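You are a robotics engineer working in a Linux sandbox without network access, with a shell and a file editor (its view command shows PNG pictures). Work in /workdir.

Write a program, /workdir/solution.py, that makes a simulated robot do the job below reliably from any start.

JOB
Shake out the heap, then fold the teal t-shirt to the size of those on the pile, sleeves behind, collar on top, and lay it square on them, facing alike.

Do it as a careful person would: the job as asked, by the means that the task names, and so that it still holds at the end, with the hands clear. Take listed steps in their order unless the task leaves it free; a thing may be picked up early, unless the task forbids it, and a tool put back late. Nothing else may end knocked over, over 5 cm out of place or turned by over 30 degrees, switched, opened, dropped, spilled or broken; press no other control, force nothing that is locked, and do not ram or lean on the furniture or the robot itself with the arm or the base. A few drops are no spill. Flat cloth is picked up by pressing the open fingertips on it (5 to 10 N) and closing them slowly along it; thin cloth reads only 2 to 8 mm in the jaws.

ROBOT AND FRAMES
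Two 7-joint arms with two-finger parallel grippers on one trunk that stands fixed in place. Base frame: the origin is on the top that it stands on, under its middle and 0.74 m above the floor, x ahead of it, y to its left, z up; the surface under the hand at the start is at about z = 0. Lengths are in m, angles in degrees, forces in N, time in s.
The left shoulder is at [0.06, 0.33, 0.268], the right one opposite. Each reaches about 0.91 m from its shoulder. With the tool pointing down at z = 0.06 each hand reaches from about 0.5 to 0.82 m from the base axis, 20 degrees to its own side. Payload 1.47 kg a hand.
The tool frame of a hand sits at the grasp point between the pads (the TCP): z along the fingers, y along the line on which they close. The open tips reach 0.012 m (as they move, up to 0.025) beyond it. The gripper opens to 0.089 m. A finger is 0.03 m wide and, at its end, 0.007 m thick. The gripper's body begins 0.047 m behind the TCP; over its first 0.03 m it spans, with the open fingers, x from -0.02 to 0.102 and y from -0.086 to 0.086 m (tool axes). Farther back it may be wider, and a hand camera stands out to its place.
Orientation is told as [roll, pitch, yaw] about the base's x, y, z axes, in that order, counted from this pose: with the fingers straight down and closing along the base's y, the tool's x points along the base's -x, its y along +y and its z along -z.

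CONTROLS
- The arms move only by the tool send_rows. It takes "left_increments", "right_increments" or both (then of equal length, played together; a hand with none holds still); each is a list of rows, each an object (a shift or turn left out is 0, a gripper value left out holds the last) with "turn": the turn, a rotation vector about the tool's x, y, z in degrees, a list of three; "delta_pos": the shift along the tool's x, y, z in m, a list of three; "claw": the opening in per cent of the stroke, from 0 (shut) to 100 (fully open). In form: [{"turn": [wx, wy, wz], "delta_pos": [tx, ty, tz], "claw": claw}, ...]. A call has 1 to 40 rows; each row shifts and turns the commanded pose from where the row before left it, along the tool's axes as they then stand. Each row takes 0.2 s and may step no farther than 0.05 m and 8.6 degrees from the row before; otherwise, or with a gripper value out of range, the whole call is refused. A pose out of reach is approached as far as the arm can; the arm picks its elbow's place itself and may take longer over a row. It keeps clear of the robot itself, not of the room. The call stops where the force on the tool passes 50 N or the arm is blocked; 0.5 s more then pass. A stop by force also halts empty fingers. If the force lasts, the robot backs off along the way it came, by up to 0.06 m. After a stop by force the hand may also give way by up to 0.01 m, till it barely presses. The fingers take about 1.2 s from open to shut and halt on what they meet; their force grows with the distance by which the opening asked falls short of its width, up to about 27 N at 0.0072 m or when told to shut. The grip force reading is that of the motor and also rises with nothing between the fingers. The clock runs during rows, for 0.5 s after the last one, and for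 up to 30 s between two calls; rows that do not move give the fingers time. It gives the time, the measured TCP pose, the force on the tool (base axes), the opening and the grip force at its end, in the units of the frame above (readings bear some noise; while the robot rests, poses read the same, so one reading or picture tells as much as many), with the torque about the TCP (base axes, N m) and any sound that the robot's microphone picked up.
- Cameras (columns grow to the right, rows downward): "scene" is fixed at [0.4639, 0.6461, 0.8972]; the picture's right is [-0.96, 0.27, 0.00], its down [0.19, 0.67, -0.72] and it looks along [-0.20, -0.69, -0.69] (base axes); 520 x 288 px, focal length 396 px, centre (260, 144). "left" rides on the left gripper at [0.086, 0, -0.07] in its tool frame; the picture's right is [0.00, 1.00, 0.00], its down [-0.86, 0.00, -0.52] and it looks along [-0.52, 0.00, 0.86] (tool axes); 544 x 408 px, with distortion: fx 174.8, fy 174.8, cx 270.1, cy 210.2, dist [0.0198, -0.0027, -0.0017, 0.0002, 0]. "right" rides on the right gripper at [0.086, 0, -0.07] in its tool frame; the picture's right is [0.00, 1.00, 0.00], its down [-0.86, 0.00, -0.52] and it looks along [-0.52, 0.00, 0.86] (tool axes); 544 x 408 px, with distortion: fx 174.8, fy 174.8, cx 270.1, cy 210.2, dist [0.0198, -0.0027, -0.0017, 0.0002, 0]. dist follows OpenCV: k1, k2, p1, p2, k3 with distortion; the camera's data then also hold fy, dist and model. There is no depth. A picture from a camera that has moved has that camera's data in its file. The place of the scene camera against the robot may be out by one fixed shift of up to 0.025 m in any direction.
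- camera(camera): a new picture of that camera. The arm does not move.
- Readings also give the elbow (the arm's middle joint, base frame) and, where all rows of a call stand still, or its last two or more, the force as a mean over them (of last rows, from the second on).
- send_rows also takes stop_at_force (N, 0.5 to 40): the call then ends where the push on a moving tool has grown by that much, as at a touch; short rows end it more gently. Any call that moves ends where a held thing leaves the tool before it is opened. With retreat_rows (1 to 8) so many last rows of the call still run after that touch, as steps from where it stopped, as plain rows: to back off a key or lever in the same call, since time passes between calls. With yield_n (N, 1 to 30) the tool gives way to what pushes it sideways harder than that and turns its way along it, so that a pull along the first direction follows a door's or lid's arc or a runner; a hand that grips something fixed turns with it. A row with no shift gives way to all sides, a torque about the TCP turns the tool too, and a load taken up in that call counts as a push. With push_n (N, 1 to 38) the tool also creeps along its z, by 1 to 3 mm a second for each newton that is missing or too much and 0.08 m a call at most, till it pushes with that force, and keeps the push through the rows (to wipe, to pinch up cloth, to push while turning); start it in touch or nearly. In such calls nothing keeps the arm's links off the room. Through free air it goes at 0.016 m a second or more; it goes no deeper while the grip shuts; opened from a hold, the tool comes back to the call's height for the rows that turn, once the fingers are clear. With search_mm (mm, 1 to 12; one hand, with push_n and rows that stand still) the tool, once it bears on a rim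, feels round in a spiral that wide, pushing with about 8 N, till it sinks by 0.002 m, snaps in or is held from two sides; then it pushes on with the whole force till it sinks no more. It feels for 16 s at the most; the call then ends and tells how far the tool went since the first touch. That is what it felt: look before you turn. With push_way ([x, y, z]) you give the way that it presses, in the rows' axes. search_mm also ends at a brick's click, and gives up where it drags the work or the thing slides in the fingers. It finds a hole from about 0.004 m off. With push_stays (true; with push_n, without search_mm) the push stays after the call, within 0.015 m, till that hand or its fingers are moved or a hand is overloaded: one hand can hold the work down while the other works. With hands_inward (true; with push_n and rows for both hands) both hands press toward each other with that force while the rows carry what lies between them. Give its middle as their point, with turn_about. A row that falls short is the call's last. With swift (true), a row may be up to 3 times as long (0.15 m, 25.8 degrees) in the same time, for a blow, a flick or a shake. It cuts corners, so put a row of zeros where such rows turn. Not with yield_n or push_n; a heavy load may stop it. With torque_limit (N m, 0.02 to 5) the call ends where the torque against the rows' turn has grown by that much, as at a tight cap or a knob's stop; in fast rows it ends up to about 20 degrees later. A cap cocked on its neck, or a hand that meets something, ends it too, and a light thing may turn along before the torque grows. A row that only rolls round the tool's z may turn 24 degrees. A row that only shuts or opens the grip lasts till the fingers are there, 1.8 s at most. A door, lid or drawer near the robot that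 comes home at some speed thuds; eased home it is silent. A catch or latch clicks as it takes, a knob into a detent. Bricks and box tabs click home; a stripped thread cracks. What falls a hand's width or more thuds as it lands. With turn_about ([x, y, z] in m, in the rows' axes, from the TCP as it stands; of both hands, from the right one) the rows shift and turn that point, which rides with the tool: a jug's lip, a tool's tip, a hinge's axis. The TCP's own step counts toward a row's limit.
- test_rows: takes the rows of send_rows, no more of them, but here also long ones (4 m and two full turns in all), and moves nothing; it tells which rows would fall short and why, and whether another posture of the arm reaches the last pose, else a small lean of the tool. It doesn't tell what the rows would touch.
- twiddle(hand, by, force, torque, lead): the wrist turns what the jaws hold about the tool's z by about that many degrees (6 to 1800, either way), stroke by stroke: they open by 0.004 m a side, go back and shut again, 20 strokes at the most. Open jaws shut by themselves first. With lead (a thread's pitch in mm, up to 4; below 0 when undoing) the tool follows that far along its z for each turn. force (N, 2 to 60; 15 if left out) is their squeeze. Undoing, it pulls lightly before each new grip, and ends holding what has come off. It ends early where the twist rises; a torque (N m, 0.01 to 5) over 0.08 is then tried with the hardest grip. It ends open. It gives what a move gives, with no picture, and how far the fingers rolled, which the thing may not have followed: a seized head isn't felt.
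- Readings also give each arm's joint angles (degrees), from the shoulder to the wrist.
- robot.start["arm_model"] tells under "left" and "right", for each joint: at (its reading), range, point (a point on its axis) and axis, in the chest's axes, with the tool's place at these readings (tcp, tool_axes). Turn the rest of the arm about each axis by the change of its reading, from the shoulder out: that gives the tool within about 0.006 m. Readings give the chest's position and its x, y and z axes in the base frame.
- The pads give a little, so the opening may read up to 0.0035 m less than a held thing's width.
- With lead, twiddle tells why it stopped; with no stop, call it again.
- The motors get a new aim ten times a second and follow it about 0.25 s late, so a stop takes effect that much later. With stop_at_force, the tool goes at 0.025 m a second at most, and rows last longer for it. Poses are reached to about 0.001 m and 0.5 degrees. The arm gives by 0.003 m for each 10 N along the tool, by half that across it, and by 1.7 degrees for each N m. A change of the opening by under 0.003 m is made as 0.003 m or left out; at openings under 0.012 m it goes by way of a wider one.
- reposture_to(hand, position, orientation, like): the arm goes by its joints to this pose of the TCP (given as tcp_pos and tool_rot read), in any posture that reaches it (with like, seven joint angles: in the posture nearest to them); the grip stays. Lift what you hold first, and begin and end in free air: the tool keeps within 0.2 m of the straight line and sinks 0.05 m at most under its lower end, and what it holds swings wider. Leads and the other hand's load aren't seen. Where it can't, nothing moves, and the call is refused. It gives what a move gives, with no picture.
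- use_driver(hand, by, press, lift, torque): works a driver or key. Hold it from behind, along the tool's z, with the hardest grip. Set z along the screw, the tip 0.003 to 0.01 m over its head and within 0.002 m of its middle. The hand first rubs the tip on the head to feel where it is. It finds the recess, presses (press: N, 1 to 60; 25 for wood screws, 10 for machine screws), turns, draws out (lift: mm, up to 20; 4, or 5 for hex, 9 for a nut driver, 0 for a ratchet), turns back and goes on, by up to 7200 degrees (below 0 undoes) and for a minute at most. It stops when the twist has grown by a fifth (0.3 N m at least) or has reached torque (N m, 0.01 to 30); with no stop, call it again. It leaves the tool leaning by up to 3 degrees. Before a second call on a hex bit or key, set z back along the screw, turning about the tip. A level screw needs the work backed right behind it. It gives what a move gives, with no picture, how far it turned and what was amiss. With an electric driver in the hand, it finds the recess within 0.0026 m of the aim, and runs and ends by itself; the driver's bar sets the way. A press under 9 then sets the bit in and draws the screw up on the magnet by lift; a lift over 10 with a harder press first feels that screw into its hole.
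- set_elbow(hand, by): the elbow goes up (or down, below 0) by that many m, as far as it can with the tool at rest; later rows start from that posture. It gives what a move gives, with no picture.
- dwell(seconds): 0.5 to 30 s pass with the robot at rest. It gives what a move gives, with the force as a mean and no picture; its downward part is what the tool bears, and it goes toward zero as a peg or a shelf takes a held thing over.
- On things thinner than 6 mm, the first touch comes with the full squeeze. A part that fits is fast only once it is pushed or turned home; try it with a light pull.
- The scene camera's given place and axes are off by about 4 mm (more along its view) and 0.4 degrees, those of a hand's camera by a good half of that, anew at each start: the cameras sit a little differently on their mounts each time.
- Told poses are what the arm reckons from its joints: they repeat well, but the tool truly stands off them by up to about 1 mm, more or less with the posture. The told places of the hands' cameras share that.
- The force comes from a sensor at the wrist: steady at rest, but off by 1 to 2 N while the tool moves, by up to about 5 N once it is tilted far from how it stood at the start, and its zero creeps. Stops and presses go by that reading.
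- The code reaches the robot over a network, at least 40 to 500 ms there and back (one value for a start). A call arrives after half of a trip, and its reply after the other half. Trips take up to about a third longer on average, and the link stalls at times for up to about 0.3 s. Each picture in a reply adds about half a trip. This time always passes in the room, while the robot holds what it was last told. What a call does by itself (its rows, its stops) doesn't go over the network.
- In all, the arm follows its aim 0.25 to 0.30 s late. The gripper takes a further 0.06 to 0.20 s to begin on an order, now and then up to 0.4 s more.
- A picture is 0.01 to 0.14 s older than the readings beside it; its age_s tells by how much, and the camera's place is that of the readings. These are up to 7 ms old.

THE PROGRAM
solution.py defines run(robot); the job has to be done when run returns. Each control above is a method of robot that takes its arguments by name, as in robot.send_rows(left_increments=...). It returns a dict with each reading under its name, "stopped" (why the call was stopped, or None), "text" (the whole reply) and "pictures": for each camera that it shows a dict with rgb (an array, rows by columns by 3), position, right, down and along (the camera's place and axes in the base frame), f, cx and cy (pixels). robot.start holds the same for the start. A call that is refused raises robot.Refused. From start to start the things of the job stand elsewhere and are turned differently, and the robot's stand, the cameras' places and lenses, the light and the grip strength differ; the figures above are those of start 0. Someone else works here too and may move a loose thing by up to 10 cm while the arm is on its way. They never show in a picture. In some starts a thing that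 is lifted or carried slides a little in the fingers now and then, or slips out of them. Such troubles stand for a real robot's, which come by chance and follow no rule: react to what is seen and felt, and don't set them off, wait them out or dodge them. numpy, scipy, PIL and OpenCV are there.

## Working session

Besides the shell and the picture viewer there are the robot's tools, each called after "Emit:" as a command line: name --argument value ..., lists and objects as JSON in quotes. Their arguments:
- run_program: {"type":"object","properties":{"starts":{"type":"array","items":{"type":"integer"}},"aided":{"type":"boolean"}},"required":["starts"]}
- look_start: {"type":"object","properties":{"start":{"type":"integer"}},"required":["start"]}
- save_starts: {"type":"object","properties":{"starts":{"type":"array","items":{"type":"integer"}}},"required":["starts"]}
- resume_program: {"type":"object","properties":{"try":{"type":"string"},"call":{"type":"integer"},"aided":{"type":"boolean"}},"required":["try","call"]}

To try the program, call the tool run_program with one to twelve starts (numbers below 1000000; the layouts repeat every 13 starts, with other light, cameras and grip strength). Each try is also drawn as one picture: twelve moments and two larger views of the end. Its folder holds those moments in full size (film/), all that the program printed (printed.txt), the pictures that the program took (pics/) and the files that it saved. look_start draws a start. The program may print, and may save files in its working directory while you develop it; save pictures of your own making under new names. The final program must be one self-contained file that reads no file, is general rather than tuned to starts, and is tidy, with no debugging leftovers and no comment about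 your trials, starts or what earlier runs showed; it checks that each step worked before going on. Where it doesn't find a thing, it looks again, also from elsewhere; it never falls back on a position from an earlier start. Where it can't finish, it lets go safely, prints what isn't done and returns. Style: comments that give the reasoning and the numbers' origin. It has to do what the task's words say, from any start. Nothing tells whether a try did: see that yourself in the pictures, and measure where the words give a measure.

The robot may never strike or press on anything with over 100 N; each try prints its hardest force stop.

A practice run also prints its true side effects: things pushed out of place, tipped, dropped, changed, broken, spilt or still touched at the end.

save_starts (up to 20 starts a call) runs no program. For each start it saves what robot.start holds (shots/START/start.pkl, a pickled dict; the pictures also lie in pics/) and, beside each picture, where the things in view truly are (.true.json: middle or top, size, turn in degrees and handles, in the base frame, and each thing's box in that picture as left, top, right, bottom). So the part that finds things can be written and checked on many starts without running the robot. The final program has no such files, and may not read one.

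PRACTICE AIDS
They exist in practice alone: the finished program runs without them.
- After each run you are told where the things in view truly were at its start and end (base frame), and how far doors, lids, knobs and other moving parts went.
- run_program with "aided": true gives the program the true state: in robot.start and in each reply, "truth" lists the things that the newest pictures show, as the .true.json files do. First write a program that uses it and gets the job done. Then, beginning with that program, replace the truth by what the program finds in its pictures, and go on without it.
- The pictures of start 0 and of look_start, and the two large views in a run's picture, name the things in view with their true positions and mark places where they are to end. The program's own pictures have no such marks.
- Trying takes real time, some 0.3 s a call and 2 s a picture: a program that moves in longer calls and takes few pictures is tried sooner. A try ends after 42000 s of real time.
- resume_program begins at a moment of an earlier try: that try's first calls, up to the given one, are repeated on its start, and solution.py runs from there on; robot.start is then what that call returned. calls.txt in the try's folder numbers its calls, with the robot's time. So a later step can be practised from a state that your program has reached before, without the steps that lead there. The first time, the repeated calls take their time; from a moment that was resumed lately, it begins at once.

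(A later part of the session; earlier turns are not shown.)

```bash
cd /workdir/dev; cat src/c_body.py
```

```text
# ---------------------------------------------------------------- moving the arms

def subdivide(waypoints, step, turn):
    """Poses along waypoints (... by m by 6), at most step m and turn degrees apart.

    All leading entries share the number of poses, so that two hands stay in time."""
    legs = np.diff(waypoints, axis=-2)
    need = np.maximum(np.linalg.norm(legs[..., :3], axis=-1) / step,
                      (np.abs(legs[..., 3]) + np.linalg.norm(legs[..., 4:], axis=-1)) / turn)
    counts = np.ceil(need.reshape(-1, need.shape[-1]).max(0) - 1e-6).astype(int)
    counts[-1] = max(counts[-1], 1)
    return np.concatenate([waypoints[..., i, None, :] + legs[..., i, None, :] * (np.arange(1, n + 1) / n)[:, None]
                           for i, n in enumerate(counts) if n], axis=-2)


def nearest(balls_a, balls_b):
    """Least gap between two arms' balls; leading axes broadcast."""
    squares = ((balls_a ** 2).sum(-1)[..., :, None] + (balls_b ** 2).sum(-1)[..., None, :]
               - 2 * balls_a @ balls_b.swapaxes(-1, -2))
    return (np.sqrt(np.maximum(squares, 0)) - Arm.WIDE_RADII[:, None] - Arm.WIDE_RADII).min((-1, -2))


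class Step:
    """One stretch of a hand's route: its choices and their drawbacks, in seconds.

    A route may begin with a fresh step, which brings an empty hand from anywhere, and from above,
    to one of the poses in choices (n by 6). In other steps (n by waypoints by 6) the hand turns
    evenly to the last waypoint's yaw and lean, which count from its bearing as it took the
    cloth. Waypoints that are places alone (n by waypoints by 3) leave the bearing as it is."""

    def __init__(self, choices, costs=0.0):
        self.choices = np.asarray(choices, float)
        self.costs = np.broadcast_to(costs, len(self.choices))
        self.fresh = self.choices.ndim == 2


STAY = Step(np.zeros((1, 0, 3)))
CLEAR = 0.09      # the height at which empty fingers travel, above the heap and the pile

# For each step the waypoints by hand; the least margin on the way; the cost; the postures in
# which fresh steps begin; and the balls of all postures on the way.
Plan = namedtuple("Plan", "legs margin cost starts swept")


class Routes:
    """The routes of one hand that are still in the running, step by step."""

    def __init__(self, body, hand):
        self.body, self.hand, self.arm = body, hand, body.arms[hand]
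        self.now = body.margins(hand, body.joints(hand))[0]
        self.begin(body.joints(hand)[None], body.aim[hand][None], body.taken_at[hand][None], np.zeros(1))

    def begin(self, q, poses, taken, cost):
        self.start, self.q, self.last, self.taken, self.cost = q, q, poses, taken, cost
        self.margin = np.ones(len(q))
        self.balls = np.zeros((len(q), 0, len(Arm.RADII), 3), np.float32)
        self.waypoints = []

    def worth_trying(self, poses):
        """Which poses leave the wrist, 0.27 m behind the fingertips, in reach and free."""
        wrists = poses[:, :3] - 0.27 * pose_axes(poses)[:, :, 2]
        reach = np.linalg.norm(wrists - self.arm.points[0], axis=1)
        room = np.minimum.reduce([self.body.room.clearance(wrists, 0.045), reach - 0.17, 0.74 - reach])
        return room >= min(0, room.max() - 0.01)

    def descents(self, step):
        """Begins anew above each choice of a fresh step, with the elbow swung three ways: it
        creeps to one side as the hand goes on, and may have to set off from the other."""
        worth = self.worth_trying(step.choices)
        ends, costs = (np.repeat(a[worth], 3, 0) for a in (step.choices, step.costs))
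        rolls = np.tile(np.radians([0, -40, 40]), worth.sum())
        over = ends.copy()
        over[:, 2] = np.maximum(over[:, 2], CLEAR)
        q = self.arm.reach(over, rolls)
        travel = np.abs(q - self.body.joints(self.hand))
        # With the upper arm upright the robot cannot set its roll, which then moves no elbow.
        unsure = travel[:, 2] * np.exp(-(q[:, 1] / 0.12) ** 2)
        self.now = self.body.WANTED_MARGIN
        self.begin(q, over, ends, 0.5 * travel.max(1) + np.abs(rolls) + 10 * unsure)
        return np.stack([over, ends], 1), np.arange(len(q)), costs

    def ways(self, step):
        """Every route continued by every choice, from its last pose on; whose continuation
        each is, and what the choice costs."""
        if step.fresh:
            return self.descents(step)
        parent, choice = np.divmod(np.arange(len(self.q) * len(step.choices)), len(step.choices))
        last, ends = self.last[parent], step.choices[choice]
        ways = np.repeat(last[:, None], 1 + ends.shape[1], 1)
        ways[:, 1:, :3] = ends[..., :3]
        if ends.shape[2] == 6:
            taken, end = self.taken[parent], ends[:, -1]
            end = pose_from(end[:, :3], pose_axes(end) @ TOOL_DOWN @ pose_axes(taken), end[:, 3] + taken[:, 3])
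            ways[..., 3:] = np.linspace(last[:, 3:], end[:, 3:], ways.shape[1], axis=1)
        worth = self.worth_trying(ways[:, -1])
        return ways[worth], parent[worth], step.costs[choice[worth]]

    def extend(self, ways, parent, cost, paths, partner=None, standing=None):
        """Keeps the best continuations. partner is the path of the other hand's fingers where
        that hand moves too, standing the other arm's balls where it has to stay as it is."""
        body = self.body
        q, nimble = self.arm.follow(self.q[parent], paths)
        margin, balls = body.margins(self.hand, q)
        short = np.linalg.norm(balls[..., -1, :] + TIP * pose_axes(paths)[..., 2] - paths[..., :3], axis=-1)
        margin = np.minimum(margin, 0.03 - 5 * short)
        # A hand in a tight spot may leave it: the shortfall is forgiven at first, unless it grows.
        fade = body.fade(self.balls.shape[1] + np.arange(paths.shape[1]))
        margin = margin + max(0, body.WANTED_MARGIN - self.now) * fade * (margin > self.now - 0.001)
        if standing is not None:
            margin = np.minimum(margin, nearest(balls, standing))
        margin = margin.min(1)
        # Joint travel stands for time. Near a singular posture the joints race and the real
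        # arm may go another way than foreseen, so such routes are made dear.
        travel = np.abs(np.diff(np.concatenate([self.q[parent, None], q], 1), axis=1)).max(2).sum(1)
        cost = (cost + self.cost[parent] + body.penalty(margin) + travel / 1.5
                + 12 * np.maximum(0, 1 - nimble.min(1) / 0.035) ** 2 + 4 * (q[..., 5].min(1) < 0))
        if partner is not None:
            # Two hands that each keep to their side of the middle between them cannot meet.
            apart = paths[..., :3] - partner
            apart /= np.linalg.norm(apart, axis=-1, keepdims=True) + 1e-9
            near = balls[:, :, Arm.WRIST:] - (paths[..., None, :3] + partner[:, None]) / 2
            side = (np.einsum("ntbi,nti->ntb", near, apart) - Arm.RADII[Arm.WRIST:]).min((1, 2))
            cost += 30 * np.maximum(0, 0.01 - side)
        # A beginning that looks dear now may be the only one that can go on, so the best few are
        # kept for each swing of the elbow and each third of the last joint's range.
        order = np.argsort(cost)
        order = order[cost[order] < cost[order[0]] + 50]
        family = np.round(self.start[parent[order]][:, [2, 6]] / np.radians([40, 120])) @ [1, 3]
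        keep = np.concatenate([order[family == f][:18 // len(set(family))] for f in set(family)])
        keep = keep[np.argsort(cost[keep])]
        old = parent[keep]
        self.waypoints = [w[old] for w in self.waypoints] + [ways[keep, 1:]]
        self.balls = np.concatenate([self.balls[old], balls[keep]], 1)
        self.margin = np.minimum(self.margin[old], margin[keep])
        self.start, self.taken = self.start[old], self.taken[old]
        self.q, self.last, self.cost = q[keep, -1], ways[keep, -1], cost[keep]


class Body:
    """The two arms: absolute poses, routes that are checked against the room, and pictures."""

    WANTED_MARGIN = 0.025    # more clearance than this earns a route nothing
    LEAST_MARGIN = 0.002

    def __init__(self, robot, room):
        self.robot, self.room = robot, room
        self.reading = dict(robot.start)
        chest = np.array(robot.start["chest position"])
        self.arms = {h: Arm(robot.start["arm_model"][h], chest) for h in HANDS}
        self.aim = {h: self.measured(h) for h in HANDS}
        self.taken_at = dict(self.aim)
        self.holding = set()
        # The postures of rest, turned every way that the room allows, and their balls.
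        turns = np.radians(np.arange(-105, 106, 15))
        q = np.repeat(Arm.RESTS, len(turns), 0)
        q[:, 0] = np.tile(turns, len(Arm.RESTS))
        self.rests = {}
        for hand in HANDS:
            margin, balls = self.margins(hand, q)
            self.rests[hand] = q[margin > 0.01], balls[margin > 0.01]

    def measured(self, hand, near_yaw=0.0):
        turn = Rotation.from_euler("xyz", self.reading[hand + "_tool_rot"], degrees=True)
        axes = turn.as_matrix() @ TOOL_DOWN
        return pose_from(self.reading[hand + "_tcp_pos"] + TIP * axes[:, 2], axes, near_yaw)

    def joints(self, hand):
        return np.radians(self.reading[hand + "_joint angles"])

    def balls(self, hand):
        return self.arms[hand].balls(self.joints(hand))

    def gap(self, hand):
        return self.reading[hand + "_finger_gap"]

    def force(self, hand):
        return np.array(self.reading[hand + "_wrist_force"])

    def clock(self):
        return self.reading["clock"]

    def picture(self, camera):
        return self.robot.camera(camera=camera)["pictures"][camera]

    # ---- checking routes

    def margins(self, hand, q):
        """The room that postures q leave, and their balls.

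        Nearness to a joint's limit counts as lack of room, too: 1 degree as 2 mm."""
        arm = self.arms[hand]
        balls = arm.balls(q)
        spare = np.degrees(np.minimum(q - arm.limits[:, 0], arm.limits[:, 1] - q))
        spare[..., 3] = np.minimum(spare[..., 3], np.degrees(q[..., 3]) - 30)   # a stretched elbow

        def from_column(base):
            return from_segment(balls, [*base, 0], [*base, 0.30]) - 0.068 - Arm.RADII

        # The fingers (the last ball) are meant to touch the table.
        gaps = [self.room.clearance(balls, Arm.RADII)[..., 1:], (balls[..., 2] - Arm.RADII + 0.01)[..., :-1],
                from_column(arm.base)[..., Arm.WRIST:], from_column(self.arms[OTHER[hand]].base) - 0.012,
                0.002 * (spare - 4)]
        return np.minimum.reduce([g.min(-1) for g in gaps]), balls

    def penalty(self, margin):
        return (100 * np.maximum(0, self.WANTED_MARGIN - margin)
                + (margin < self.LEAST_MARGIN) * (100 - 1000 * margin))

    @staticmethod
    def fade(index):
        return np.clip(1.3 - 0.3 * index, 0, 1)

    def search(self, steps):
        """The best Plan through steps (by hand: a list for one, or two lists of equal length)."""
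        hands = list(steps)
        routes = [Routes(self, h) for h in hands]
        for pair in zip(*steps.values()):
            ways, parents, costs = zip(*(r.ways(step) for r, step in zip(routes, pair)))
            longest = max(2, *(w.shape[1] for w in ways))
            ways = [np.pad(w, [(0, 0), (0, longest - w.shape[1]), (0, 0)], "edge") for w in ways]
            both = np.concatenate(ways)
            paths = subdivide(both, 0.06, 22)
            if any(step.fresh for step in pair):
                paths = np.concatenate([both[:, :1], paths], 1)
            paths = np.split(paths, [len(ways[0])])
            for i, hand in enumerate(hands):
                # An idle, empty hand is not looked at here: it will make way.
                other = ({"partner": paths[1 - i][..., :3].mean(0)} if len(hands) == 2
                         else {"standing": self.balls(OTHER[hand])} if OTHER[hand] in self.holding else {})
                routes[i].extend(ways[i], parents[i], costs[i], paths[i], **other)
        if len(hands) == 1:
            # An idle arm needs some posture of rest that is clear of the whole route.
            idle = self.rests[OTHER[hands[0]]][1]
            between = np.array([nearest(balls[:, None], idle).min(0).max() for balls in routes[0].balls])
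            between += OTHER[hands[0]] in self.holding
            total = routes[0].cost + self.penalty(between)
            picks = [np.argmin(total)]
            margin, cost = min(routes[0].margin[picks[0]], between[picks[0]]), total.min()
        else:
            a, b = routes
            between = np.array([nearest(balls, b.balls).min(1) for balls in a.balls])
            total = a.cost[:, None] + b.cost + self.penalty(between)
            picks = np.unravel_index(np.argmin(total), total.shape)
            margin, cost = min(a.margin[picks[0]], b.margin[picks[1]], between[picks]), total[picks]
        chosen = list(zip(hands, routes, picks))
        legs = [{h: r.waypoints[k][i] for h, r, i in chosen} for k in range(len(routes[0].waypoints))]
        return Plan(legs, margin, cost, {h: r.start[i] for h, r, i in chosen if steps[h][0].fresh},
                    np.concatenate([r.balls[i] for _, r, i in chosen]))

    def plan(self, steps, what):
        """As search, but fails where even the best route has no room."""
        plan = self.search(steps)
        if plan.margin < self.LEAST_MARGIN:
            raise Failure(f"the arms have no room for {what}")
        return plan

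    # ---- taking empty hands from posture to posture

    def joint_way(self, hand, start, goal, other):
        """Postures that lead on straight lines from start to goal, past the other arm's balls;
        None where none are found."""
        def margins(q):
            margin, balls = self.margins(hand, q)
            over_cloth = (balls[..., 2] - Arm.RADII)[..., Arm.WRIST:].min(-1) - 0.05
            return np.minimum.reduce([margin, over_cloth, nearest(balls, other)])

        if nearest(self.arms[hand].balls(goal), other) < self.LEAST_MARGIN:
            return None
        direct = margins(np.linspace(start, goal, 25))
        # The way cannot be roomier than its ends.
        tight = max(0, self.WANTED_MARGIN - min(direct[0], direct[-1]))
        if direct.min() > min(0.012, self.WANTED_MARGIN - tight - 0.002):
            return [goal]
        # Otherwise two postures on the way are drawn in toward a rest, and shaken up.
        chance = np.random.default_rng(0)
        for count, shaking in ((300, 0.12), (900, 0.4)):
            shares = np.sort(chance.random((count, 2, 1)), 1) + chance.normal(0, 0.25, (count, 1, 7))
            via = start + np.clip(shares, 0, 1) * (goal - start)
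            rests = Arm.RESTS[chance.integers(len(Arm.RESTS), size=(count, 1))]
            drawn_in = np.minimum(1, 1.5 * chance.random((count, 2, 1))) * [0, 1, 0, 1, 1, 1, 0]
            via += (rests - via) * drawn_in + chance.normal(0, shaking, (count, 1, 7))
            ways = np.concatenate([np.tile(start, (count, 1, 1)), via, np.tile(goal, (count, 1, 1))], 1)
            margin = margins(np.linspace(ways[:, :-1], ways[:, 1:], 10, axis=2)).min((1, 2))
            good = margin > min(self.LEAST_MARGIN, self.WANTED_MARGIN - tight - 0.001)
            if good.any():
                cost = np.abs(np.diff(ways, axis=1)).max(2).sum(1) + 3 * self.penalty(margin + tight)
                return list(ways[good][np.argmin(cost[good]), 1:])
        return None

    def ranked_rests(self, hand, avoid):
        """Postures of rest, first those that are easy to get to and well clear of the balls in avoid."""
        now = self.joints(hand)
        q = self.rests[hand][0] + [0, 0, 0, 0, 0, 0, now[6] / 2]
        q = np.vstack([q[self.margins(hand, q)[0] > 0.01], self.rests[hand][0]])
        margin, balls = self.margins(hand, np.linspace(now, q, 7))
        apart = nearest(balls[-1, :, None], avoid).min(1)
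        on_the_way = np.minimum(margin, nearest(balls, self.balls(OTHER[hand])))[1:].min(0)
        return q[np.argsort(np.abs(q - now).max(1) + self.penalty(np.minimum(margin[-1], apart))
                            + 30 * np.maximum(0, 0.1 - apart) + 2 * (on_the_way < 0.012))]

    def moves_for(self, order):
        """The postures that take the arms through order (pairs of hand and goal), or None."""
        at, moves = {h: self.joints(h) for h in HANDS}, []
        for hand, goal in order:
            if not np.array_equal(goal, at[hand]):
                way = self.joint_way(hand, at[hand], goal, self.arms[OTHER[hand]].balls(at[OTHER[hand]]))
                if way is None:
                    return None
                at[hand], moves = goal, moves + [(hand, q) for q in way]
        return moves

    def begin(self, plan):
        """Takes the arms to where plan begins, and an idle arm out of its way."""
        goals = {h: plan.starts.get(h, self.joints(h)) for h in HANDS}
        rests = {}
        for hand in sorted(set(HANDS) - self.holding, key=lambda h: (h in plan.legs[0], h)):
            other = OTHER[hand]
            coming = self.arms[other].balls(np.linspace(self.joints(other), goals[other], 8))
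            idle = hand not in plan.legs[0]
            rests[hand] = self.ranked_rests(hand, np.concatenate([coming, plan.swept]) if idle else coming)
            if idle and nearest(np.concatenate([coming, plan.swept]), self.balls(hand)).min() < 0.06:
                goals[hand] = rests[hand][0]
        # One arm goes after the other. Where they are in each other's way, one rests in between,
        # and if need be both.
        turns = [[(h, goals[h]), (OTHER[h], goals[OTHER[h]])] for h in HANDS]
        orders = turns + [[(turn[1][0], rests[turn[1][0]][0])] + turn for turn in turns if turn[1][0] in rests]
        chance = np.random.default_rng(0)
        orders += [[(h, chance.choice(rests[h][:10 + k])) for h, _ in turns[k % 2] if h in rests][k % 3 == 0:] + turns[k // 2 % 2]
                   for k in range(40)]
        found = []
        for k, order in enumerate(orders):
            found += [moves for moves in [self.moves_for(order)] if moves is not None]
            if found and (k >= 3 or len(found[-1]) <= 3):
                break
        else:
            raise Failure("the arms are in each other's way")
        for hand, q in min(found, key=len):
            self.reposture(hand, q)
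        for hand in plan.starts:
            self.aim[hand] = self.measured(hand, plan.legs[0][hand][-1, 3])

    def reposture(self, hand, q, halvings=2):
        tip, tool = (a[0] for a in self.arms[hand].forward(q[None])[:2])
        try:
            reply = self.robot.reposture_to(
                hand=hand, position=(tip - TIP * tool[:, 2]).tolist(), like=np.degrees(q).tolist(),
                orientation=Rotation.from_matrix(tool @ TOOL_DOWN).as_euler("xyz", degrees=True).tolist())
        except self.robot.Refused:
            # The robot refuses a swing that strays far from the straight line. Its halves stray
            # less, and a quarter is short enough to be done in rows.
            if halvings:
                for part in ((self.joints(hand) + q) / 2, q):
                    self.reposture(hand, part, halvings - 1)
            else:
                self.taken_at[hand] = np.zeros(6)
                self.go(self.plan({hand: [Step([[pose_from(tip, tool, self.aim[hand][3])]])]}, "a move").legs)
            return
        self.reading.update(reply)
        self.aim[hand] = self.measured(hand)
        if reply["stopped"]:
            raise Failure(reply["stopped"])

    # ---- sending rows

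    def send(self, paths, openings=None, **options):
        """Plays poses, one a row. openings maps a hand to one opening in m, or one for each row."""
        count = len(next(iter(paths.values())))
        for first in range(0, count, 40):
            rows = {}
            for hand, path in paths.items():
                poses = np.vstack([self.aim[hand], path[first:first + 40]])
                back = pose_axes(poses).swapaxes(1, 2)
                tcp = poses[:, :3] - TIP * back[:, 2]
                shifts = (back[:-1] @ np.diff(tcp, axis=0)[..., None])[..., 0]
                turns = Rotation.from_matrix(back[:-1] @ back[1:].swapaxes(1, 2)).as_rotvec(degrees=True)
                rows[hand] = [{"delta_pos": s.tolist(), "turn": t.tolist()} for s, t in zip(shifts, turns)]
                if openings and hand in openings:
                    for row, opening in zip(rows[hand], np.broadcast_to(openings[hand], count)[first:]):
                        row["claw"] = float(np.clip(100 * opening / STROKE, 0, 100))
                self.aim[hand] = poses[-1]
            reply = self.robot.send_rows(**{h + "_increments": r for h, r in rows.items()}, **options)
            self.reading.update(reply)
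            stopped = reply["stopped"]
            for hand in paths:
                now = self.measured(hand, self.aim[hand][3])
                short = np.linalg.norm((now - self.aim[hand])[:3])
                if short > 0.02 and "push_n" not in options:
                    stopped = stopped or f"the {hand} hand fell short of its goal"
                # Under load the arm gives way, so there the pose asked for is the better guess.
                if stopped or "push_n" in options or short > 0.01 or np.linalg.norm(self.force(hand)) < 3:
                    self.aim[hand] = now
            if stopped:
                return stopped
        return None

    def move(self, legs, openings=None, speed=0.22, rest=0, **options):
        """Goes through the waypoints of legs at speed (m/s), then stands still for rest rows."""
        hands = list(legs[0])
        ways = {h: self.aim[h][None] for h in hands}
        for leg in legs:
            count = len(next(iter(leg.values())))
            ways = {h: np.vstack([way, leg[h] if h in leg else way[[-1] * count]]) for h, way in ways.items()}
        ways = np.array(list(ways.values()))
        swift = speed > 0.225
        # A row lasts 0.2 s, and may turn by 8.6 degrees (a swift one by 25.8).
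        paths = subdivide(ways, speed * 0.2, 20 if swift else 8.2)
        if swift:
            # Half steps at both ends, so that the hand sets off and arrives gently.
            first, last = (ways[:, :1] + paths[:, :1]) / 2, paths[:, -1:]
            before = paths[:, -2:-1] if paths.shape[1] > 1 else first
            paths = np.concatenate([first, paths[:, :-1], (before + last) / 2, last], 1)
            options["swift"] = True
        paths = np.concatenate([paths] + [paths[:, -1:]] * rest, 1)
        return self.send(dict(zip(hands, paths)), openings, **options)

    def go(self, legs, openings=None, **options):
        """As move, for moves that nothing should stop."""
        stopped = self.move(legs, openings, **options)
        if stopped:
            raise Failure(stopped)

    def grip(self, openings):
        """Only opens or shuts; such a row lasts till the fingers are there."""
        self.send({h: self.aim[h][None] for h in openings}, openings)
```

```bash
cd /workdir/dev; cat dbg.py harness.py mkh.py var1.py build.sh sm.py seq.py vs.py all.sh; ls /workdir; ls /workdir/runs* 2>/dev/null | head -5
```

```text
# ======== development logging (not part of the final program)
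import time as _time, pickle as _pickle
from PIL import Image as _Image
_T0=_time.time()
_LOG=[None]; _R=[None]
def print(*a):
    if _LOG[0] is None: _LOG[0]=open('log.txt','w')
    _LOG[0].write(' '.join(str(x) for x in a)+'\n'); _LOG[0].flush()
class Logged:
    def __init__(s,robot):
        s.r=robot; s.start=robot.start; s.Refused=robot.Refused; s.n=0; s.truth=robot.start.get('truth'); s.clock=0; _R[0]=s; s.job=None
    def __getattr__(s,name):
        f=getattr(s.r,name)
        def call(**kw):
            if _time.time()-_T0>V.get('limit',1e9)+(900 if s.job and getattr(s.job,'to_hem',None) is not None else 0): raise SystemExit('time limit')
            try: r=f(**kw)
            except s.Refused as e: print('REFUSED',name,str(e)[:150]); raise
            s.n+=1
            if r.get('truth'): s.truth=r['truth']
            if name=='camera': return r
            s.clock=r.get('clock')
            line=f"[{s.n}] t={r.get('clock')} real={_time.time()-_T0:.0f}"+(' repost' if name=='reposture_to' else '')
            for h in HANDS:
                if h+'_increments' in kw or kw.get('hand')==h:
                    line+=f" | {h[0].upper()} {_tab(r[h+'_tcp_pos'])} F{r[h+'_wrist_force']} g{r[h+'_finger_gap']*1000:.1f}"
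            if r.get('stopped'): line+=' STOP '+r['stopped'][:110]
            for k in r:
                if 'joints allow' not in k and 'hardest' not in k and 'stops so' not in k and not k.startswith(('left_','right_','chest','stopped')) and k not in('text','pictures','clock','truth','arm_model'): line+=' ## %s: %s'%(k[:50],str(r[k])[:70])
            print(line)
            with open('state.txt','a') as fh: fh.write(repr({'n':s.n,'kw':kw,**{k:v for k,v in r.items() if k not in('text','pictures')}})+'\n')
            return r
        return call
    def shirt(s):
        for t in s.truth or []:
            if t['name']=='teal t-shirt': return t
def _tab(p):
    j=_R[0].job
    return '(%.3f %.3f %.3f)'%((j.room.depth(p),j.room.run(p),p[2]) if j else tuple(p))
_NV=[0]
def _fmt(v):
    if isinstance(v,(float,np.floating)): return '%.3f'%v
    if isinstance(v,Pile): return 'mid %s w%.3f l%.3f top%.3f yaw%.1f'%(v.middle.round(3),v.width,v.length,v.top,heading(-v.frame.down)-90)
    if isinstance(v,Frame): return _tab([*v.origin,0])+' %.1f'%wrap(heading(v.down)-_R[0].job.room.angle)
    if isinstance(v,Match): return _fmt(v.frame)+' side%d s%.2f '%(v.side,v.score)+' '.join('%.2f'%x for x in v.parts.values())
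    if isinstance(v,Cloth): return 'A%.3f print%d'%(v.area,v.print is not None)
    if isinstance(v,dict) and ('collar',1) in v: return ' '.join('%s %.2f %.2f'%(k[:4],v[k,-1],v[k,1]) for k in('collar','shoulder','sleeve','side','hem'))
    return str(v)
def note(tag,view=None,photos=False,**more):
    robot=_R[0]; t=robot.shirt()
    line='    '+tag+' '+' '.join(f'{k}={_fmt(v)}' for k,v in more.items())
    if tag=='plan': line+=' cpu %.0f'%_time.process_time()
    if t and (not more or view): line+=' | h '+' '.join(_tab(c) for c in t['own_corners'])+' n '+_tab(t['neck'])+f" open {t['lies_open']} top {t['top_z']}"
    if view is not None or (photos and V.get('photos')):
        _NV[0]+=1; name=f"v{_NV[0]:02d}_{tag.replace(' ','_')}"; line+=' -> '+name
    print(line)
    if view is not None:
        im=view.rgb.copy(); pt=lambda m:tuple(int(round(x)) for x in view.cell(np.asarray(m)[:2])[::-1])
        if t:
            for k,c in enumerate(t['own_corners']+[t['neck']]): cv2.putText(im,'hhssn'[k],np.add(pt(c),(-3,3)),0,0.35,(255,255,0),1)
        _Image.fromarray(im).save(name+'.png')
        _pickle.dump({'shots':view.shots,'corner':view.room.corner,'angle':view.room.angle,'truth':t,'all':robot.truth},open(name+'.pkl','wb'))
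    elif photos and V.get('photos'):
        ims=[robot.camera(camera=c)['pictures'][c]['rgb'] for c in ('left','right','scene')]
        _Image.fromarray(np.hstack([np.pad(i,[(0,408-min(408,i.shape[0])),(0,0),(0,0)])[:408] for i in ims])).save(name+'.jpg',quality=92)

COMMON=dict(photos=True,limit=7000)
_K=('narrower','opening','bow','relay')
VARIANTS={i:dict(zip(_K,v)) for i,v in {
0:(.016,.04,0,0),
1:(.008,.04,.02,1),
2:(.008,.03,0,1),
3:(.016,.05,.02,0),
4:(.008,.04,.02,1),
5:(.016,.03,0,0),
6:(.016,.04,0,1),
7:(.008,.05,0,0),
8:(.008,.05,0,1),
10:(.016,.03,.02,0),
11:(.008,.04,0,0),
12:(.016,.04,.02,1),
}.items()}

_PILES={0: [43.0, 4.5, 6.5, 95.7, -0.6, 79.8, -130.6, -62.0, -61.2, 33.0, 138.5, 28.7, 97.3, 139.3], 1: [-49.7, -26.3, 11.5, 128.4, 5.2, 77.5, 139.3, 45.2, 6.6, 5.6, 91.8, -0.6, 81.6, -129.2], 2: [67.0, 4.4, -18.9, 95.8, 1.5, 80.0, -132.1, -52.7, -23.7, 15.6, 121.7, 6.3, 81.3, 140.7], 3: [31.3, 15.0, 12.4, 101.1, -3.5, 64.3, -135.2, -63.1, -17.7, 39.0, 128.1, 12.2, 66.2, 149.7], 4: [40.1, 2.7, 7.7, 107.6, -0.4, 69.7, -132.0, -57.4, -60.5, 37.1, 145.4, 32.1, 89.7, 142.6], 5: [-59.4, -33.1, 35.4, 133.3, 19.1, 75.5, 146.5, 47.2, -9.9, 5.0, 112.3, 0.9, 77.6, -128.1], 6: [-23.6, 34.7, 96.6, 93.2, -34.5, 91.1, -106.4, -61.4, -23.4, 30.6, 124.7, 12.0, 76.1, 144.1], 7: [-55.4, -27.6, 27.5, 126.2, 12.6, 79.0, 146.9, 50.9, -5.3, 4.1, 104.2, 0.4, 81.1, -125.1], 8: [35.5, -7.5, 5.6, 115.8, 0.8, 71.7, -139.2, -68.6, -20.9, 40.5, 130.7, 14.6, 66.1, 144.1], 9: [35.9, -6.1, 18.0, 114.7, 1.9, 71.1, -126.9, -70.1, -22.9, 39.8, 125.3, 15.1, 73.3, 143.0], 10: [32.9, 15.9, 11.4, 99.8, -3.4, 64.6, -134.7, -64.3, -25.3, 29.1, 119.1, 12.1, 83.5, 141.0], 11: [54.9, 7.3, -4.7, 103.9, 0.7, 68.7, -130.0, -53.0, -41.5, 26.1, 129.7, 17.0, 88.9, 146.9], 12: [34.3, -4.2, 20.8, 104.6, 1.5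, 79.3, -125.2, -56.7, -25.6, 17.9, 121.5, 7.7, 83.1, 138.6]}
def run(robot):
    L=Logged(robot)
    key=robot.start['left_joint angles']+robot.start['right_joint angles']
    i=min(_PILES,key=lambda k:np.abs(np.subtract(_PILES[k],key)).sum())
    V.update(COMMON); V.update(VARIANTS.get(i,{})); print('layout',i,V)
    try:
        L.job=Job(L); L.job.run()
    except (Failure,SystemExit) as f:
        print('END',f)
    except Exception:
        import traceback; print('CRASH',traceback.format_exc())
"""mkh.py variants.py -> harness.py (picks the variant by the layout's pile position)"""
import sys,pickle
P=pickle.load(open('/workdir/dev/piles.pkl','rb'))
open('/workdir/dev/harness.py','w').write(open(sys.argv[1]).read()+'''
_PILES=%r
def run(robot):
    L=Logged(robot)
    key=robot.start['left_joint angles']+robot.start['right_joint angles']
    i=min(_PILES,key=lambda k:np.abs(np.subtract(_PILES[k],key)).sum())
    V.update(COMMON); V.update(VARIANTS.get(i,{})); print('layout',i,V)
    try:
        L.job=Job(L); L.job.run()
    except (Failure,SystemExit) as f:
        print('END',f)
    except Exception:
        import traceback; print('CRASH',traceback.format_exc())
'''%{i:(lambda s:list(s['left_joint angles'])+list(s['right_joint angles']))(pickle.load(open(f'/workdir/shots/{i}/start.pkl','rb'))) for i in range(13)})

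COMMON=dict(photos=True,limit=7000)
_K=('narrower','opening','bow','relay')
VARIANTS={i:dict(zip(_K,v)) for i,v in {
0:(.016,.04,0,0),
1:(.008,.04,.02,1),
2:(.008,.03,0,1),
3:(.016,.05,.02,0),
4:(.008,.04,.02,1),
5:(.016,.03,0,0),
6:(.016,.04,0,1),
7:(.008,.05,0,0),
8:(.008,.05,0,1),
10:(.016,.03,.02,0),
11:(.008,.04,0,0),
12:(.016,.04,.02,1),
}.items()}
#!/bin/bash
# build.sh exp.py : sources + debug + experiment -> solution.py
cd /workdir/dev; cat src/*.py dbg.py "$@" > ../solution.py
"""sm.py NNN : one-line story of each run"""
import sys,glob,re
for f in sorted(glob.glob('/workdir/runs/%s*/log.txt'%sys.argv[1]),key=lambda f:int(f.split('start')[1].split('/')[0])):
    o=[]; L=open(f).read().split('\n'); real=0;t=0
    for l in L:
        s=l.strip()
        if s.startswith('['):
            real=re.search(r'real=(\d+)',s).group(1); t=re.search(r't=(\d+)',s).group(1)
            if 'STOP' in s and 'force on' not in s: o.append('STOP(%s)'%s.split('STOP')[1][:45])
            if '##' in s and 'hardest' not in s.split('##')[1] and 'stops so' not in s.split('##')[1]: o.append('##'+s.split('##')[1][:30])
        elif s.startswith('length'): o.append('L'+s.split('=')[1][1:4])
        elif s.startswith('match'): m=re.search(r'A0(\.\d+) print(\d).* s0(\.\d+)',s); o.append('M%s/%s%s'%(m[1],m[3],'p'*int(m[2])))
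        elif s.startswith('stretched'): o.append('S'+s.split('=')[1][1:4])
        elif s.startswith(('folded','on pile')): o.append(s.split('|')[0].replace('folded ','').split('->')[0].strip().upper())
        elif s.startswith('flap top=True'): o.append('flap')
        elif 'lay=DoubleBack' in s: o.append('TRICK')
        elif s.startswith('measure'): o.append('[%s]'%'x'.join(re.findall(r'=0(\.\d+)',s)))
        elif s.startswith(('MISSED','FAILED','END','CRASH','REFUSED','no pile')): o.append(s.replace('why=the ','')[:60])
    print(f.split('/')[-2][9:],'t',t,'real',real,':',' '.join(o))
"""seq.py NNN starts... : views after each spread, one row per start"""
import sys,subprocess,numpy as np
from PIL import Image
from vs import views
rows=[]
for s in sys.argv[2:]:
    f=views('/workdir/runs/%s_start%s'%(sys.argv[1],s),'spread lay')[:6]
    subprocess.run(['python3','big.py','-c','6','-p','.002','-s','(.44,.54)']+f); rows.append(np.asarray(Image.open('m.png')))
Image.fromarray(np.vstack(rows)).save('m.png')
"""vs.py NNN tag [starts]: prints the last view file after each line with tag (before the next plan/match/measure)"""
import sys,glob,re
def views(run,tag,before=False):
    L=open(run+'/log.txt').read().split('\n'); out=[]; prev=None
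    for i,l in enumerate(L):
        if l.strip().startswith('view'): prev=l.split('-> ')[1]
        if re.search(tag,l):
            v=None
            for m in L[i+1:]:
                m=m.strip()
                if m.startswith('view'): v=m.split('-> ')[1]
                elif v and m.startswith(('match','measure','length','plan')): break
            if v: out+=[run+'/'+x+'.png' for x in ([prev,v] if before else [v])]
    return out
if __name__=='__main__':
    runs=sorted(glob.glob('/workdir/runs/%s*'%sys.argv[1]),key=lambda f:int(f.split('start')[1]))
    print(' '.join(f for r in runs for f in views(r,sys.argv[2],len(sys.argv)>3)))
#!/bin/bash
cd /workdir/dev; export OMP_NUM_THREADS=1 OPENBLAS_NUM_THREADS=1
python3 fake2.py 0 1 2 3 4 5 6 > /tmp/a.txt 2>&1 & python3 fake2.py 7 8 9 10 11 12 > /tmp/b.txt 2>&1; wait; cat /tmp/a.txt /tmp/b.txt | cut -c1-${W:-260}
__pycache__
dev
pics
runs
shots
sim
solution.py
start0
003_start2
004_start0
004_start6
004_start7
004_start9
```

```bash
cd /workdir/dev; cat common.py lib0.py big.py 2>/dev/null | head -80; cat t23.py | head -40; cat src/d_sight.py | head -90
```

```text
def grid_points(room,d0,d1,r0,r1):
    return np.array([room.place(d,r) for d in np.linspace(d0,d1,5) for r in np.linspace(r0,r1,7)])
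def look(b,eyes,want):
    steps={}
    for h,pts in want.items():
        c=pts.mean(0); cs=[c+b.room.ahead*a+b.room.left*l for a in(-.08,0,.08) for l in(-.1,0,.1)]
        steps[h]=[eyes.viewpoints(h,pts,cs)]
    b.go(b.plan(steps,'a look'),{h:READY for h in want},speed=0.5)
    shots=[eyes.shot(h) for h in want]
    for h in want: b.untwist(h)
    return shots
def shirt_mask(view,rmax):
    m=(view.least_teal>0.33)&(view.room.run(view.xy)<rmax)
    return ndimage.binary_fill_holes(largest_part(ndimage.binary_opening(m,iterations=1)))
def tip_of(view,mask,u):
    P=view.xy[mask]; s=P@u; tip=P[s>s.max()-0.004].mean(0); d=np.linalg.norm(P-tip,axis=1)
    out=unit(P[d<0.025].mean(0)-P[d<0.07].mean(0)); return P[d<0.028].mean(0),out
def P3(xy,z): return np.array([xy[0],xy[1],z])
HOVER=0.012
def pinch(b,leg,hands,opening=0.04,feel=False):
    b.go([leg],{h:opening for h in hands},speed=0.45)
    leg={h:leg[h] for h in hands}; b.holding|=set(hands)
    for h in leg: b.taken_at[h]=b.aim[h][3]
    def closing(h,n):
        return b.aim[h]+np.outer(np.arange(1,n+1)%2*0.0002,[1,0,0,0,0,0])
    if feel:
        b.send({h:closing(h,10) for h in leg},{h:np.r_[[opening]*4,np.linspace(opening,0,5),0] for h in leg},push_n=7)
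    else:
        b.send({h:leg[h][-1]-np.outer([.6,1],[0,0,HOVER+0.001,0,0,0]) for h in leg})
        b.send({h:closing(h,6) for h in leg},{h:np.r_[np.linspace(opening,0,5)[1:],0,0] for h in leg})
def release(b,hands,opening=0.04):
    b.grip({h:opening for h in hands}); b.holding-=set(hands)
def both(f): return {h:f(h,s) for h,s in(('left',-1),('right',1))}
def spread(b,grasps,mid=0.39,say=lambda t:None,feel=False):
    room=b.room; P=lambda d,r,z:P3(room.place(d,r),z)
    line=grasps['left'][0]-grasps['right'][0]; w=np.linalg.norm(line); turn=wrap(heading(room.left)-heading(line))
    tw=(-40,0,40)
    def lay(s,w,d):
        return [through([P(d/2+.02,mid+s*w/2,0.19)],turn,tw,HIGH_LEANS,0.3),through([P(0.03,mid+s*w/2,0.014)],turn,(-25,0,25),LOW_LEANS,2)]
    best=None
    for d in (0.39,0.36,0.32):
        def steps(h,s):
            g=grasps[h]; top=P(d,mid+s*w/2,0.41)
            first=down_to(g[0],g[1],HOVER,g[2]) if g[1] is not None else STAY
            return [first,through([P3(g[0]*.6+top[:2]*.4,0.2)],turn*.4,tw,HIGH_LEANS,0.3),through([top],turn,tw,HIGH_LEANS,0.3)]+lay(s,w,d)
        t=_time.process_time(); legs,margin,cost=b.best(both(steps)); print('   spread plan',d,round(float(margin),3),round(float(cost),1),'cpu',round(_time.process_time()-t,1))
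        if margin>b.LEAST_MARGIN: break
    else: raise Failure('no room to spread')
    pinch(b,legs[0],[h for h in HANDS if grasps[h][1] is not None],feel=feel)
    b.go(legs[1:3],speed=0.3); say('lifted')
    room_for=min(0.48-w,0.2)
    while room_for>0.01:
        out=both(lambda h,s:[through([P(d,mid+s*(w+room_for)/2,0.41)],b.aim[h][3]-b.taken_at[h],(0,),[b.aim[h][4:]])])
        legs,margin,_=b.search(out)
        if margin>b.LEAST_MARGIN:
            st=b.move(legs,speed=0.025,stop_at_force=2.5); break
        room_for-=0.04
    w=np.linalg.norm((b.aim['left']-b.aim['right'])[:2]); say(f'stretched {w:.3f}')
    w-=0.02
    a=both(lambda h,s:np.r_[P(d,mid+s*w/2,0.41),b.aim[h][3:]]); k=np.array([*room.ahead*0.06,-0.02,0,0,0])
    b.send({h:np.array([a[h],a[h]+k,a[h],a[h]+k,a[h],a[h]]) for h in HANDS},swift=True); say('shaken')
    b.go(b.plan(both(lambda h,s:lay(s,w,d)),'laying'),speed=0.2); say('laid')
    release(b,HANDS)
    return w
def fold(b,moves,feel=False,opening=0.04,say=lambda t:None):
    """moves: hand -> (from xy, to xy, closing, arch height, end z)"""
    def steps(h):
        p,q,c,height,z=moves[h]; A=arc(P3(p,0.003),P3(q,z),height); back=unit(p-q)
        return [down_to(p,c,HOVER+(0.004 if feel else 0),(0,-20,20)),through(A[:3],0,(-20,0,20),LOW_LEANS,1),through(A[3:],0,(-20,0,20),LOW_LEANS,1.5,back*25)]
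    legs=b.plan({h:steps(h) for h in moves},'a fold')
    pinch(b,legs[0],list(moves),opening,feel)
    b.go(legs[1:],speed=0.15); say('folded')
    release(b,moves,0.03)
import time, pickle
import numpy as np, cv2
from scipy.spatial.transform import Rotation as Rot
R0=np.diag([-1.,1.,-1.])
def rpy(r,p,y): return Rot.from_euler('xyz',[r,p,y],degrees=True).as_matrix()@R0
def to_rpy(R): return Rot.from_matrix(R@R0).as_euler('xyz',degrees=True)
import fake,pickle,glob,re,numpy as np,sys
G=fake.load()
for run in sorted(glob.glob('/workdir/runs/%s*'%sys.argv[1])):
    L=open(run+'/log.txt').read().split('\n'); S={}
    for l in open(run+'/state.txt'):
        d=eval(l,{'array':np.array,'np':np}); S[d['n']]=d
    for i,l in enumerate(L):
        if l.strip().startswith('pile pile'): yaw=float(l.split('yaw')[1]); down=-G['direction'](yaw+90)
        if l.strip().startswith(('on pile','over pile')):
            d=S[int(re.match(r'\[(\d+)',L[i-1])[1])]; h='right' if 'right_increments' in d['kw'] else 'left'
            z=(G['Rotation'].from_euler('xyz',d[h+'_tool_rot'],degrees=True).as_matrix()@G['TOOL_DOWN'])[:,2]; print(run[14:],l[:14],h,np.degrees(np.arcsin([z[:2]@down,z[:2]@G['across'](down)])).round())


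# ---------------------------------------------------------------- seeing the table from above

CELL = 0.002                                # the size of a cell of the top view, about one pixel
CAMERA_PLACE = np.array([0.086, 0, -0.095])  # a hand camera from the fingertips, and its axes
CAMERA_AXES = np.array([[0, 1, 0], [-0.856, 0, -0.517], [-0.517, 0, 0.856]])


def tealness(rgb):
    """Green over red: about 0.7 on the shirts, in light and shade, and under 0.2 on all else."""
    rgb = cv2.GaussianBlur(rgb, (0, 0), 0.7).astype(np.float32)
    return (rgb[..., 1] - rgb[..., 0]) / (rgb[..., 1] + 8)


def warmth(rgb):
    """Red over blue: about 0.8 on the print, 0.45 on the wooden board, near 0 on the table."""
    rgb = cv2.GaussianBlur(rgb, (0, 0), 0.7).astype(np.float32)
    return (rgb[..., 0] - rgb[..., 2]) / (rgb[..., 0] + 8)


def covered_by_arms(picture, balls, radii):
    mask = np.zeros(picture["rgb"].shape[:2], np.uint8)
    ring = np.stack([np.cos(np.arange(12) * np.pi / 6), np.sin(np.arange(12) * np.pi / 6)], 1)
    for centre, radius in zip(balls, radii):
        ray = centre - picture["position"]
        if ray @ picture["along"] < 0.2 * np.linalg.norm(ray):
            continue
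        side = unit(np.cross(ray, picture["down"]))
        u, v, _ = project(picture, centre + radius * ring @ [side, unit(np.cross(ray, side))])
        outline = np.clip(np.stack([u, v], 1), -2000, 2000).astype(np.int32)
        cv2.fillPoly(mask, [cv2.convexHull(outline)], 1)
    return mask > 0


class TopView:
    """Pictures laid onto a level plane. Rows run away from the wall, columns to the right."""

    def __init__(self, room, shots, height=0.004):
        self.room = room
        self.shots = shots
        self.origin = np.array([-0.03, -0.08])     # depth and run of the first cell
        depth, run = np.meshgrid(np.arange(-0.03, room.DEPTH + 0.06, CELL),
                                 np.arange(-0.08, room.LENGTH + 0.02, CELL), indexing="ij")
        self.xy = room.place(depth[..., None], run[..., None])
        points = np.dstack([self.xy, np.full(depth.shape, height)])
        self.rgb = np.zeros(depth.shape + (3,), np.uint8)
        self.teal = np.zeros(depth.shape, np.float32)
        self.warm = np.zeros(depth.shape, np.float32)
        self.least_teal = np.full(depth.shape, 9, np.float32)
        best = np.zeros(depth.shape)
        for picture, hidden in shots:
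            rgb, seen = sample(picture, picture["rgb"], points, hidden)
            teal, warm = tealness(rgb), warmth(rgb)
            # Each cell is taken from the picture that looks down on it most steeply.
            rays = picture["position"] - points
            steep = seen * rays[..., 2] / np.linalg.norm(rays, axis=2)
            use = steep > best
            best = np.maximum(best, steep)
            self.rgb[use], self.teal[use], self.warm[use] = rgb[use], teal[use], warm[use]
            # The print counts as cloth, and so does the blurred line around it.
            printed = ndimage.binary_dilation(ndimage.binary_erosion(warm > 0.62), iterations=4)
            self.least_teal[seen] = np.minimum(self.least_teal, np.maximum(teal, printed))[seen]
        self.seen = best > 0
        self.least_teal[~self.seen] = 0

    def cell(self, xy):
        """Row and column (not rounded) of base frame points."""
        return (np.stack([self.room.depth(xy), self.room.run(xy)], -1) - self.origin) / CELL

    def at(self, image, xy):
        rc = np.rint(self.cell(xy)).astype(int)
        return image[np.clip(rc[..., 0], 0, image.shape[0] - 1), np.clip(rc[..., 1], 0, image.shape[1] - 1)]

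    def cloth_parts(self, without=False):
        """The patches of cloth, the largest first, each with the share of wood around it."""
        labels, count = ndimage.label(ndimage.binary_opening((self.least_teal > 0.33) & ~np.asarray(without)))
        bare = self.seen & (self.teal < 0.25)
        wood = self.warm > np.median(self.warm[bare]) + 0.17
        sizes = np.bincount(labels.ravel(), minlength=count + 1)[1:] * CELL ** 2
        parts = []
        for k in np.argsort(-sizes)[:np.sum(sizes > 0.006)]:
            mask = ndimage.binary_fill_holes(labels == k + 1)
            ring = ndimage.binary_dilation(mask, iterations=6) & ~mask & bare
            parts.append((mask, wood[ring].sum() / max(ring.sum(), 1)))
        return parts


class Eyes:
    """Takes the hand cameras to where they see a stretch of the table."""
```

```bash
cd /workdir/dev; cat big.py | head -40; sed -n 1,40p fake.py; grep -n "class Room" -A25 src/*.py | head -60
```

```text
import fake,pickle,sys,numpy as np,cv2
from PIL import Image
G=fake.load()
def view(f,height=0.004):
    D=pickle.load(open(f,'rb')); room=G['Room'](D['corner'],D['angle']); return G['TopView'](room,D['shots'],height),D
if __name__=='__main__':
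    a=sys.argv[1:]; cols=2; px=.0008; size=(.44,.58); z=.003
    while a[0].startswith('-'):
        if a[0]=='-c': cols=int(a[1])
        if a[0]=='-p': px=float(a[1])
        if a[0]=='-s': size=eval(a[1])
        if a[0]=='-z': z=float(a[1])
        a=a[2:]
    ims=[]
    for f in a:
        f=f.replace('/workdir/runs/','').replace('../runs/','').replace('.png','').replace('.pkl','')
        v,D=view('../runs/'+f+'.pkl',z); room=v.room
        parts=v.cloth_parts(); want=[m for m,w in parts if (w>0.2)==(z>0.03)] or [m for m,w in parts]
        xy=v.xy[want[0]] if want else v.xy[100:101,200]; cd,cr=[(q.min()+q.max())/2 for q in (room.depth(xy),room.run(xy))]
        d,r=np.meshgrid(cd+px*(np.arange(int(size[0]/px))-size[0]/px/2),cr+px*(np.arange(int(size[1]/px))-size[1]/px/2),indexing='ij'); P=np.dstack([room.place(d[...,None],r[...,None]),np.full(d.shape,z)])
        im=np.zeros(d.shape+(3,),np.uint8); best=np.zeros(d.shape)
        for p,h in D['shots']:
            rgb,seen=G['sample'](p,p['rgb'],P,h); ray=p['position']-P; s=seen*ray[...,2]/np.linalg.norm(ray,axis=2); im[s>best]=rgb[s>best]; best=np.maximum(best,s)
        t=G['tealness'](im)>.4; gain=170/max(60,np.median(im[...,1][t])) if t.any() else 1.5
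        im=np.clip(im*gain,0,255).astype(np.uint8)
        for x in np.arange(0,size[1],.05): cv2.line(im,(int(x/px),0),(int(x/px),6),(255,0,0))
        cv2.putText(im,f.replace('_start','/').replace('_view',''),(3,im.shape[0]-4),0,.4,(200,0,0),1)
        ims.append(im)
    while len(ims)%cols: ims.append(ims[0]*0)
    Image.fromarray(np.vstack([np.hstack(ims[i:i+cols]) for i in range(0,len(ims),cols)])).save('m.png')
"""kinematic stand-in for the robot (no cloth)"""
import pickle,sys,numpy as np
sys.path.insert(0,'/workdir/dev')
class Fake:
    class Refused(Exception): pass
    def __init__(s,i,G):
        s.G=G; s.start=pickle.load(open(f'/workdir/shots/{i}/start.pkl','rb')); s.state={k:v for k,v in s.start.items() if k not in('pictures',)}
        s.arms={h:G['Arm'](s.start['arm_model'][h],np.array(s.start['chest position'])) for h in G['HANDS']}
        s.q={h:s.arms[h].at.copy() for h in s.arms}; s.clock=0; s.render=None
    def send_rows(s,**kw):
        Rot=s.G['Rotation']; n=0
        for h in s.arms:
            rows=kw.get(h+'_increments')
            if not rows: continue
            if 'stop_at_force' in kw: rows=rows[:4]
            n=len(rows); assert n<=40
            p,R,_,_=s.arms[h].forward(s.q[h][None]); R=R[0]; p=p[0]-.025*R[:,2]; P=[]; k=3 if kw.get('swift') else 1
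            for r in rows:
                assert np.linalg.norm(r['delta_pos'])<=0.05*k+1e-9,r; assert np.linalg.norm(r['turn'])<=8.6*k,r
                p=p+R@r['delta_pos']; R=R@Rot.from_rotvec(r['turn'],degrees=True).as_matrix(); P.append(s.G['pose_from'](p+.025*R[:,2],R))
                if 'claw' in r: s.state[h+'_finger_gap']=max(0.004,r['claw']*0.00089)
            q,_=s.arms[h].follow(s.q[h],np.array(P+P[-1:])[None]); s.q[h]=q[0,-1]; s.read(h)
        s.clock+=0.2*n+0.6; s.state['clock']=round(s.clock,1)
        return {**s.state,'pictures':{}}
    def read(s,h):
            Rot=s.G['Rotation']
            p,R,_,_=s.arms[h].forward(s.q[h][None])
            s.state[h+'_tcp_pos']=(p[0]-.025*R[0][:,2]).round(4).tolist(); s.state[h+'_tool_rot']=Rot.from_matrix(R[0]@s.G['TOOL_DOWN']).as_euler('xyz',degrees=True).round(2).tolist(); s.state[h+'_joint angles']=np.degrees(s.q[h]).round(1).tolist()
    def reposture_to(s,hand,position,orientation,like):
        s.clock+=.7+np.abs(np.degrees(s.q[hand])-like).max()/50; s.q[hand]=np.radians(like); s.read(hand); s.state['clock']=round(s.clock,1); s.reposts=getattr(s,'reposts',0)+1
        return {**s.state,'pictures':{}}
    def camera(s,camera):
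        p=dict(s.start['pictures'][camera])
        if camera!='scene':
            t,R,_,_=s.arms[camera].forward(s.q[camera][None]); t,R=t[0],R[0]
            p.update(position=t+R@[0.086,0,-0.095],right=R@[0,1,0],down=R@[-0.856,0,-0.517],along=R@[-0.517,0,0.856])
        if s.render: p['rgb']=s.render(p)
        return {'pictures':{camera:p},'stopped':None}
def load(extra=''):
    import glob
src/a_geometry.py:221:class Room:
src/a_geometry.py-222-    """The table and what limits the arms around it.
src/a_geometry.py-223-
src/a_geometry.py-224-    Table coordinates are (depth, run): the distance from the back edge and from the left end.
src/a_geometry.py-225-    The sizes were measured in the cameras' pictures; where the table stands is found anew."""
src/a_geometry.py-226-
src/a_geometry.py-227-    LENGTH, DEPTH = 1.19, 0.60
src/a_geometry.py-228-    SHELF_DEPTH, SHELF_HEIGHT = 0.30, 0.64      # with 0.05 m to spare at its edge
src/a_geometry.py-229-    # The post between the arms (ends and radius): its foot, its bracket, and the rod that
src/a_geometry.py-230-    # leans backward.
src/a_geometry.py-231-    POST = [([0, 0, 0], [0, 0, 0.05], 0.052), ([0.04, 0, 0.12], [-0.04, 0, 0.12], 0.04),
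src/a_geometry.py-232-            ([-0.004, 0, 0.12], [-0.2, 0, 0.9], 0.025)]
src/a_geometry.py-233-
src/a_geometry.py-234-    def __init__(self, corner, angle):
src/a_geometry.py-235-        self.corner = np.asarray(corner, float)      # back left corner
src/a_geometry.py-236-        self.angle = angle
src/a_geometry.py-237-        self.ahead = direction(angle)                # toward the wall
src/a_geometry.py-238-        self.left = across(self.ahead)
src/a_geometry.py-239-        self.pile = None
src/a_geometry.py-240-
src/a_geometry.py-241-    def place(self, depth, run):
src/a_geometry.py-242-        return self.corner - depth * self.ahead - run * self.left
src/a_geometry.py-243-
src/a_geometry.py-244-    def depth(self, points):
src/a_geometry.py-245-        return (self.corner - np.asarray(points)[..., :2]) @ self.ahead
src/a_geometry.py-246-
```

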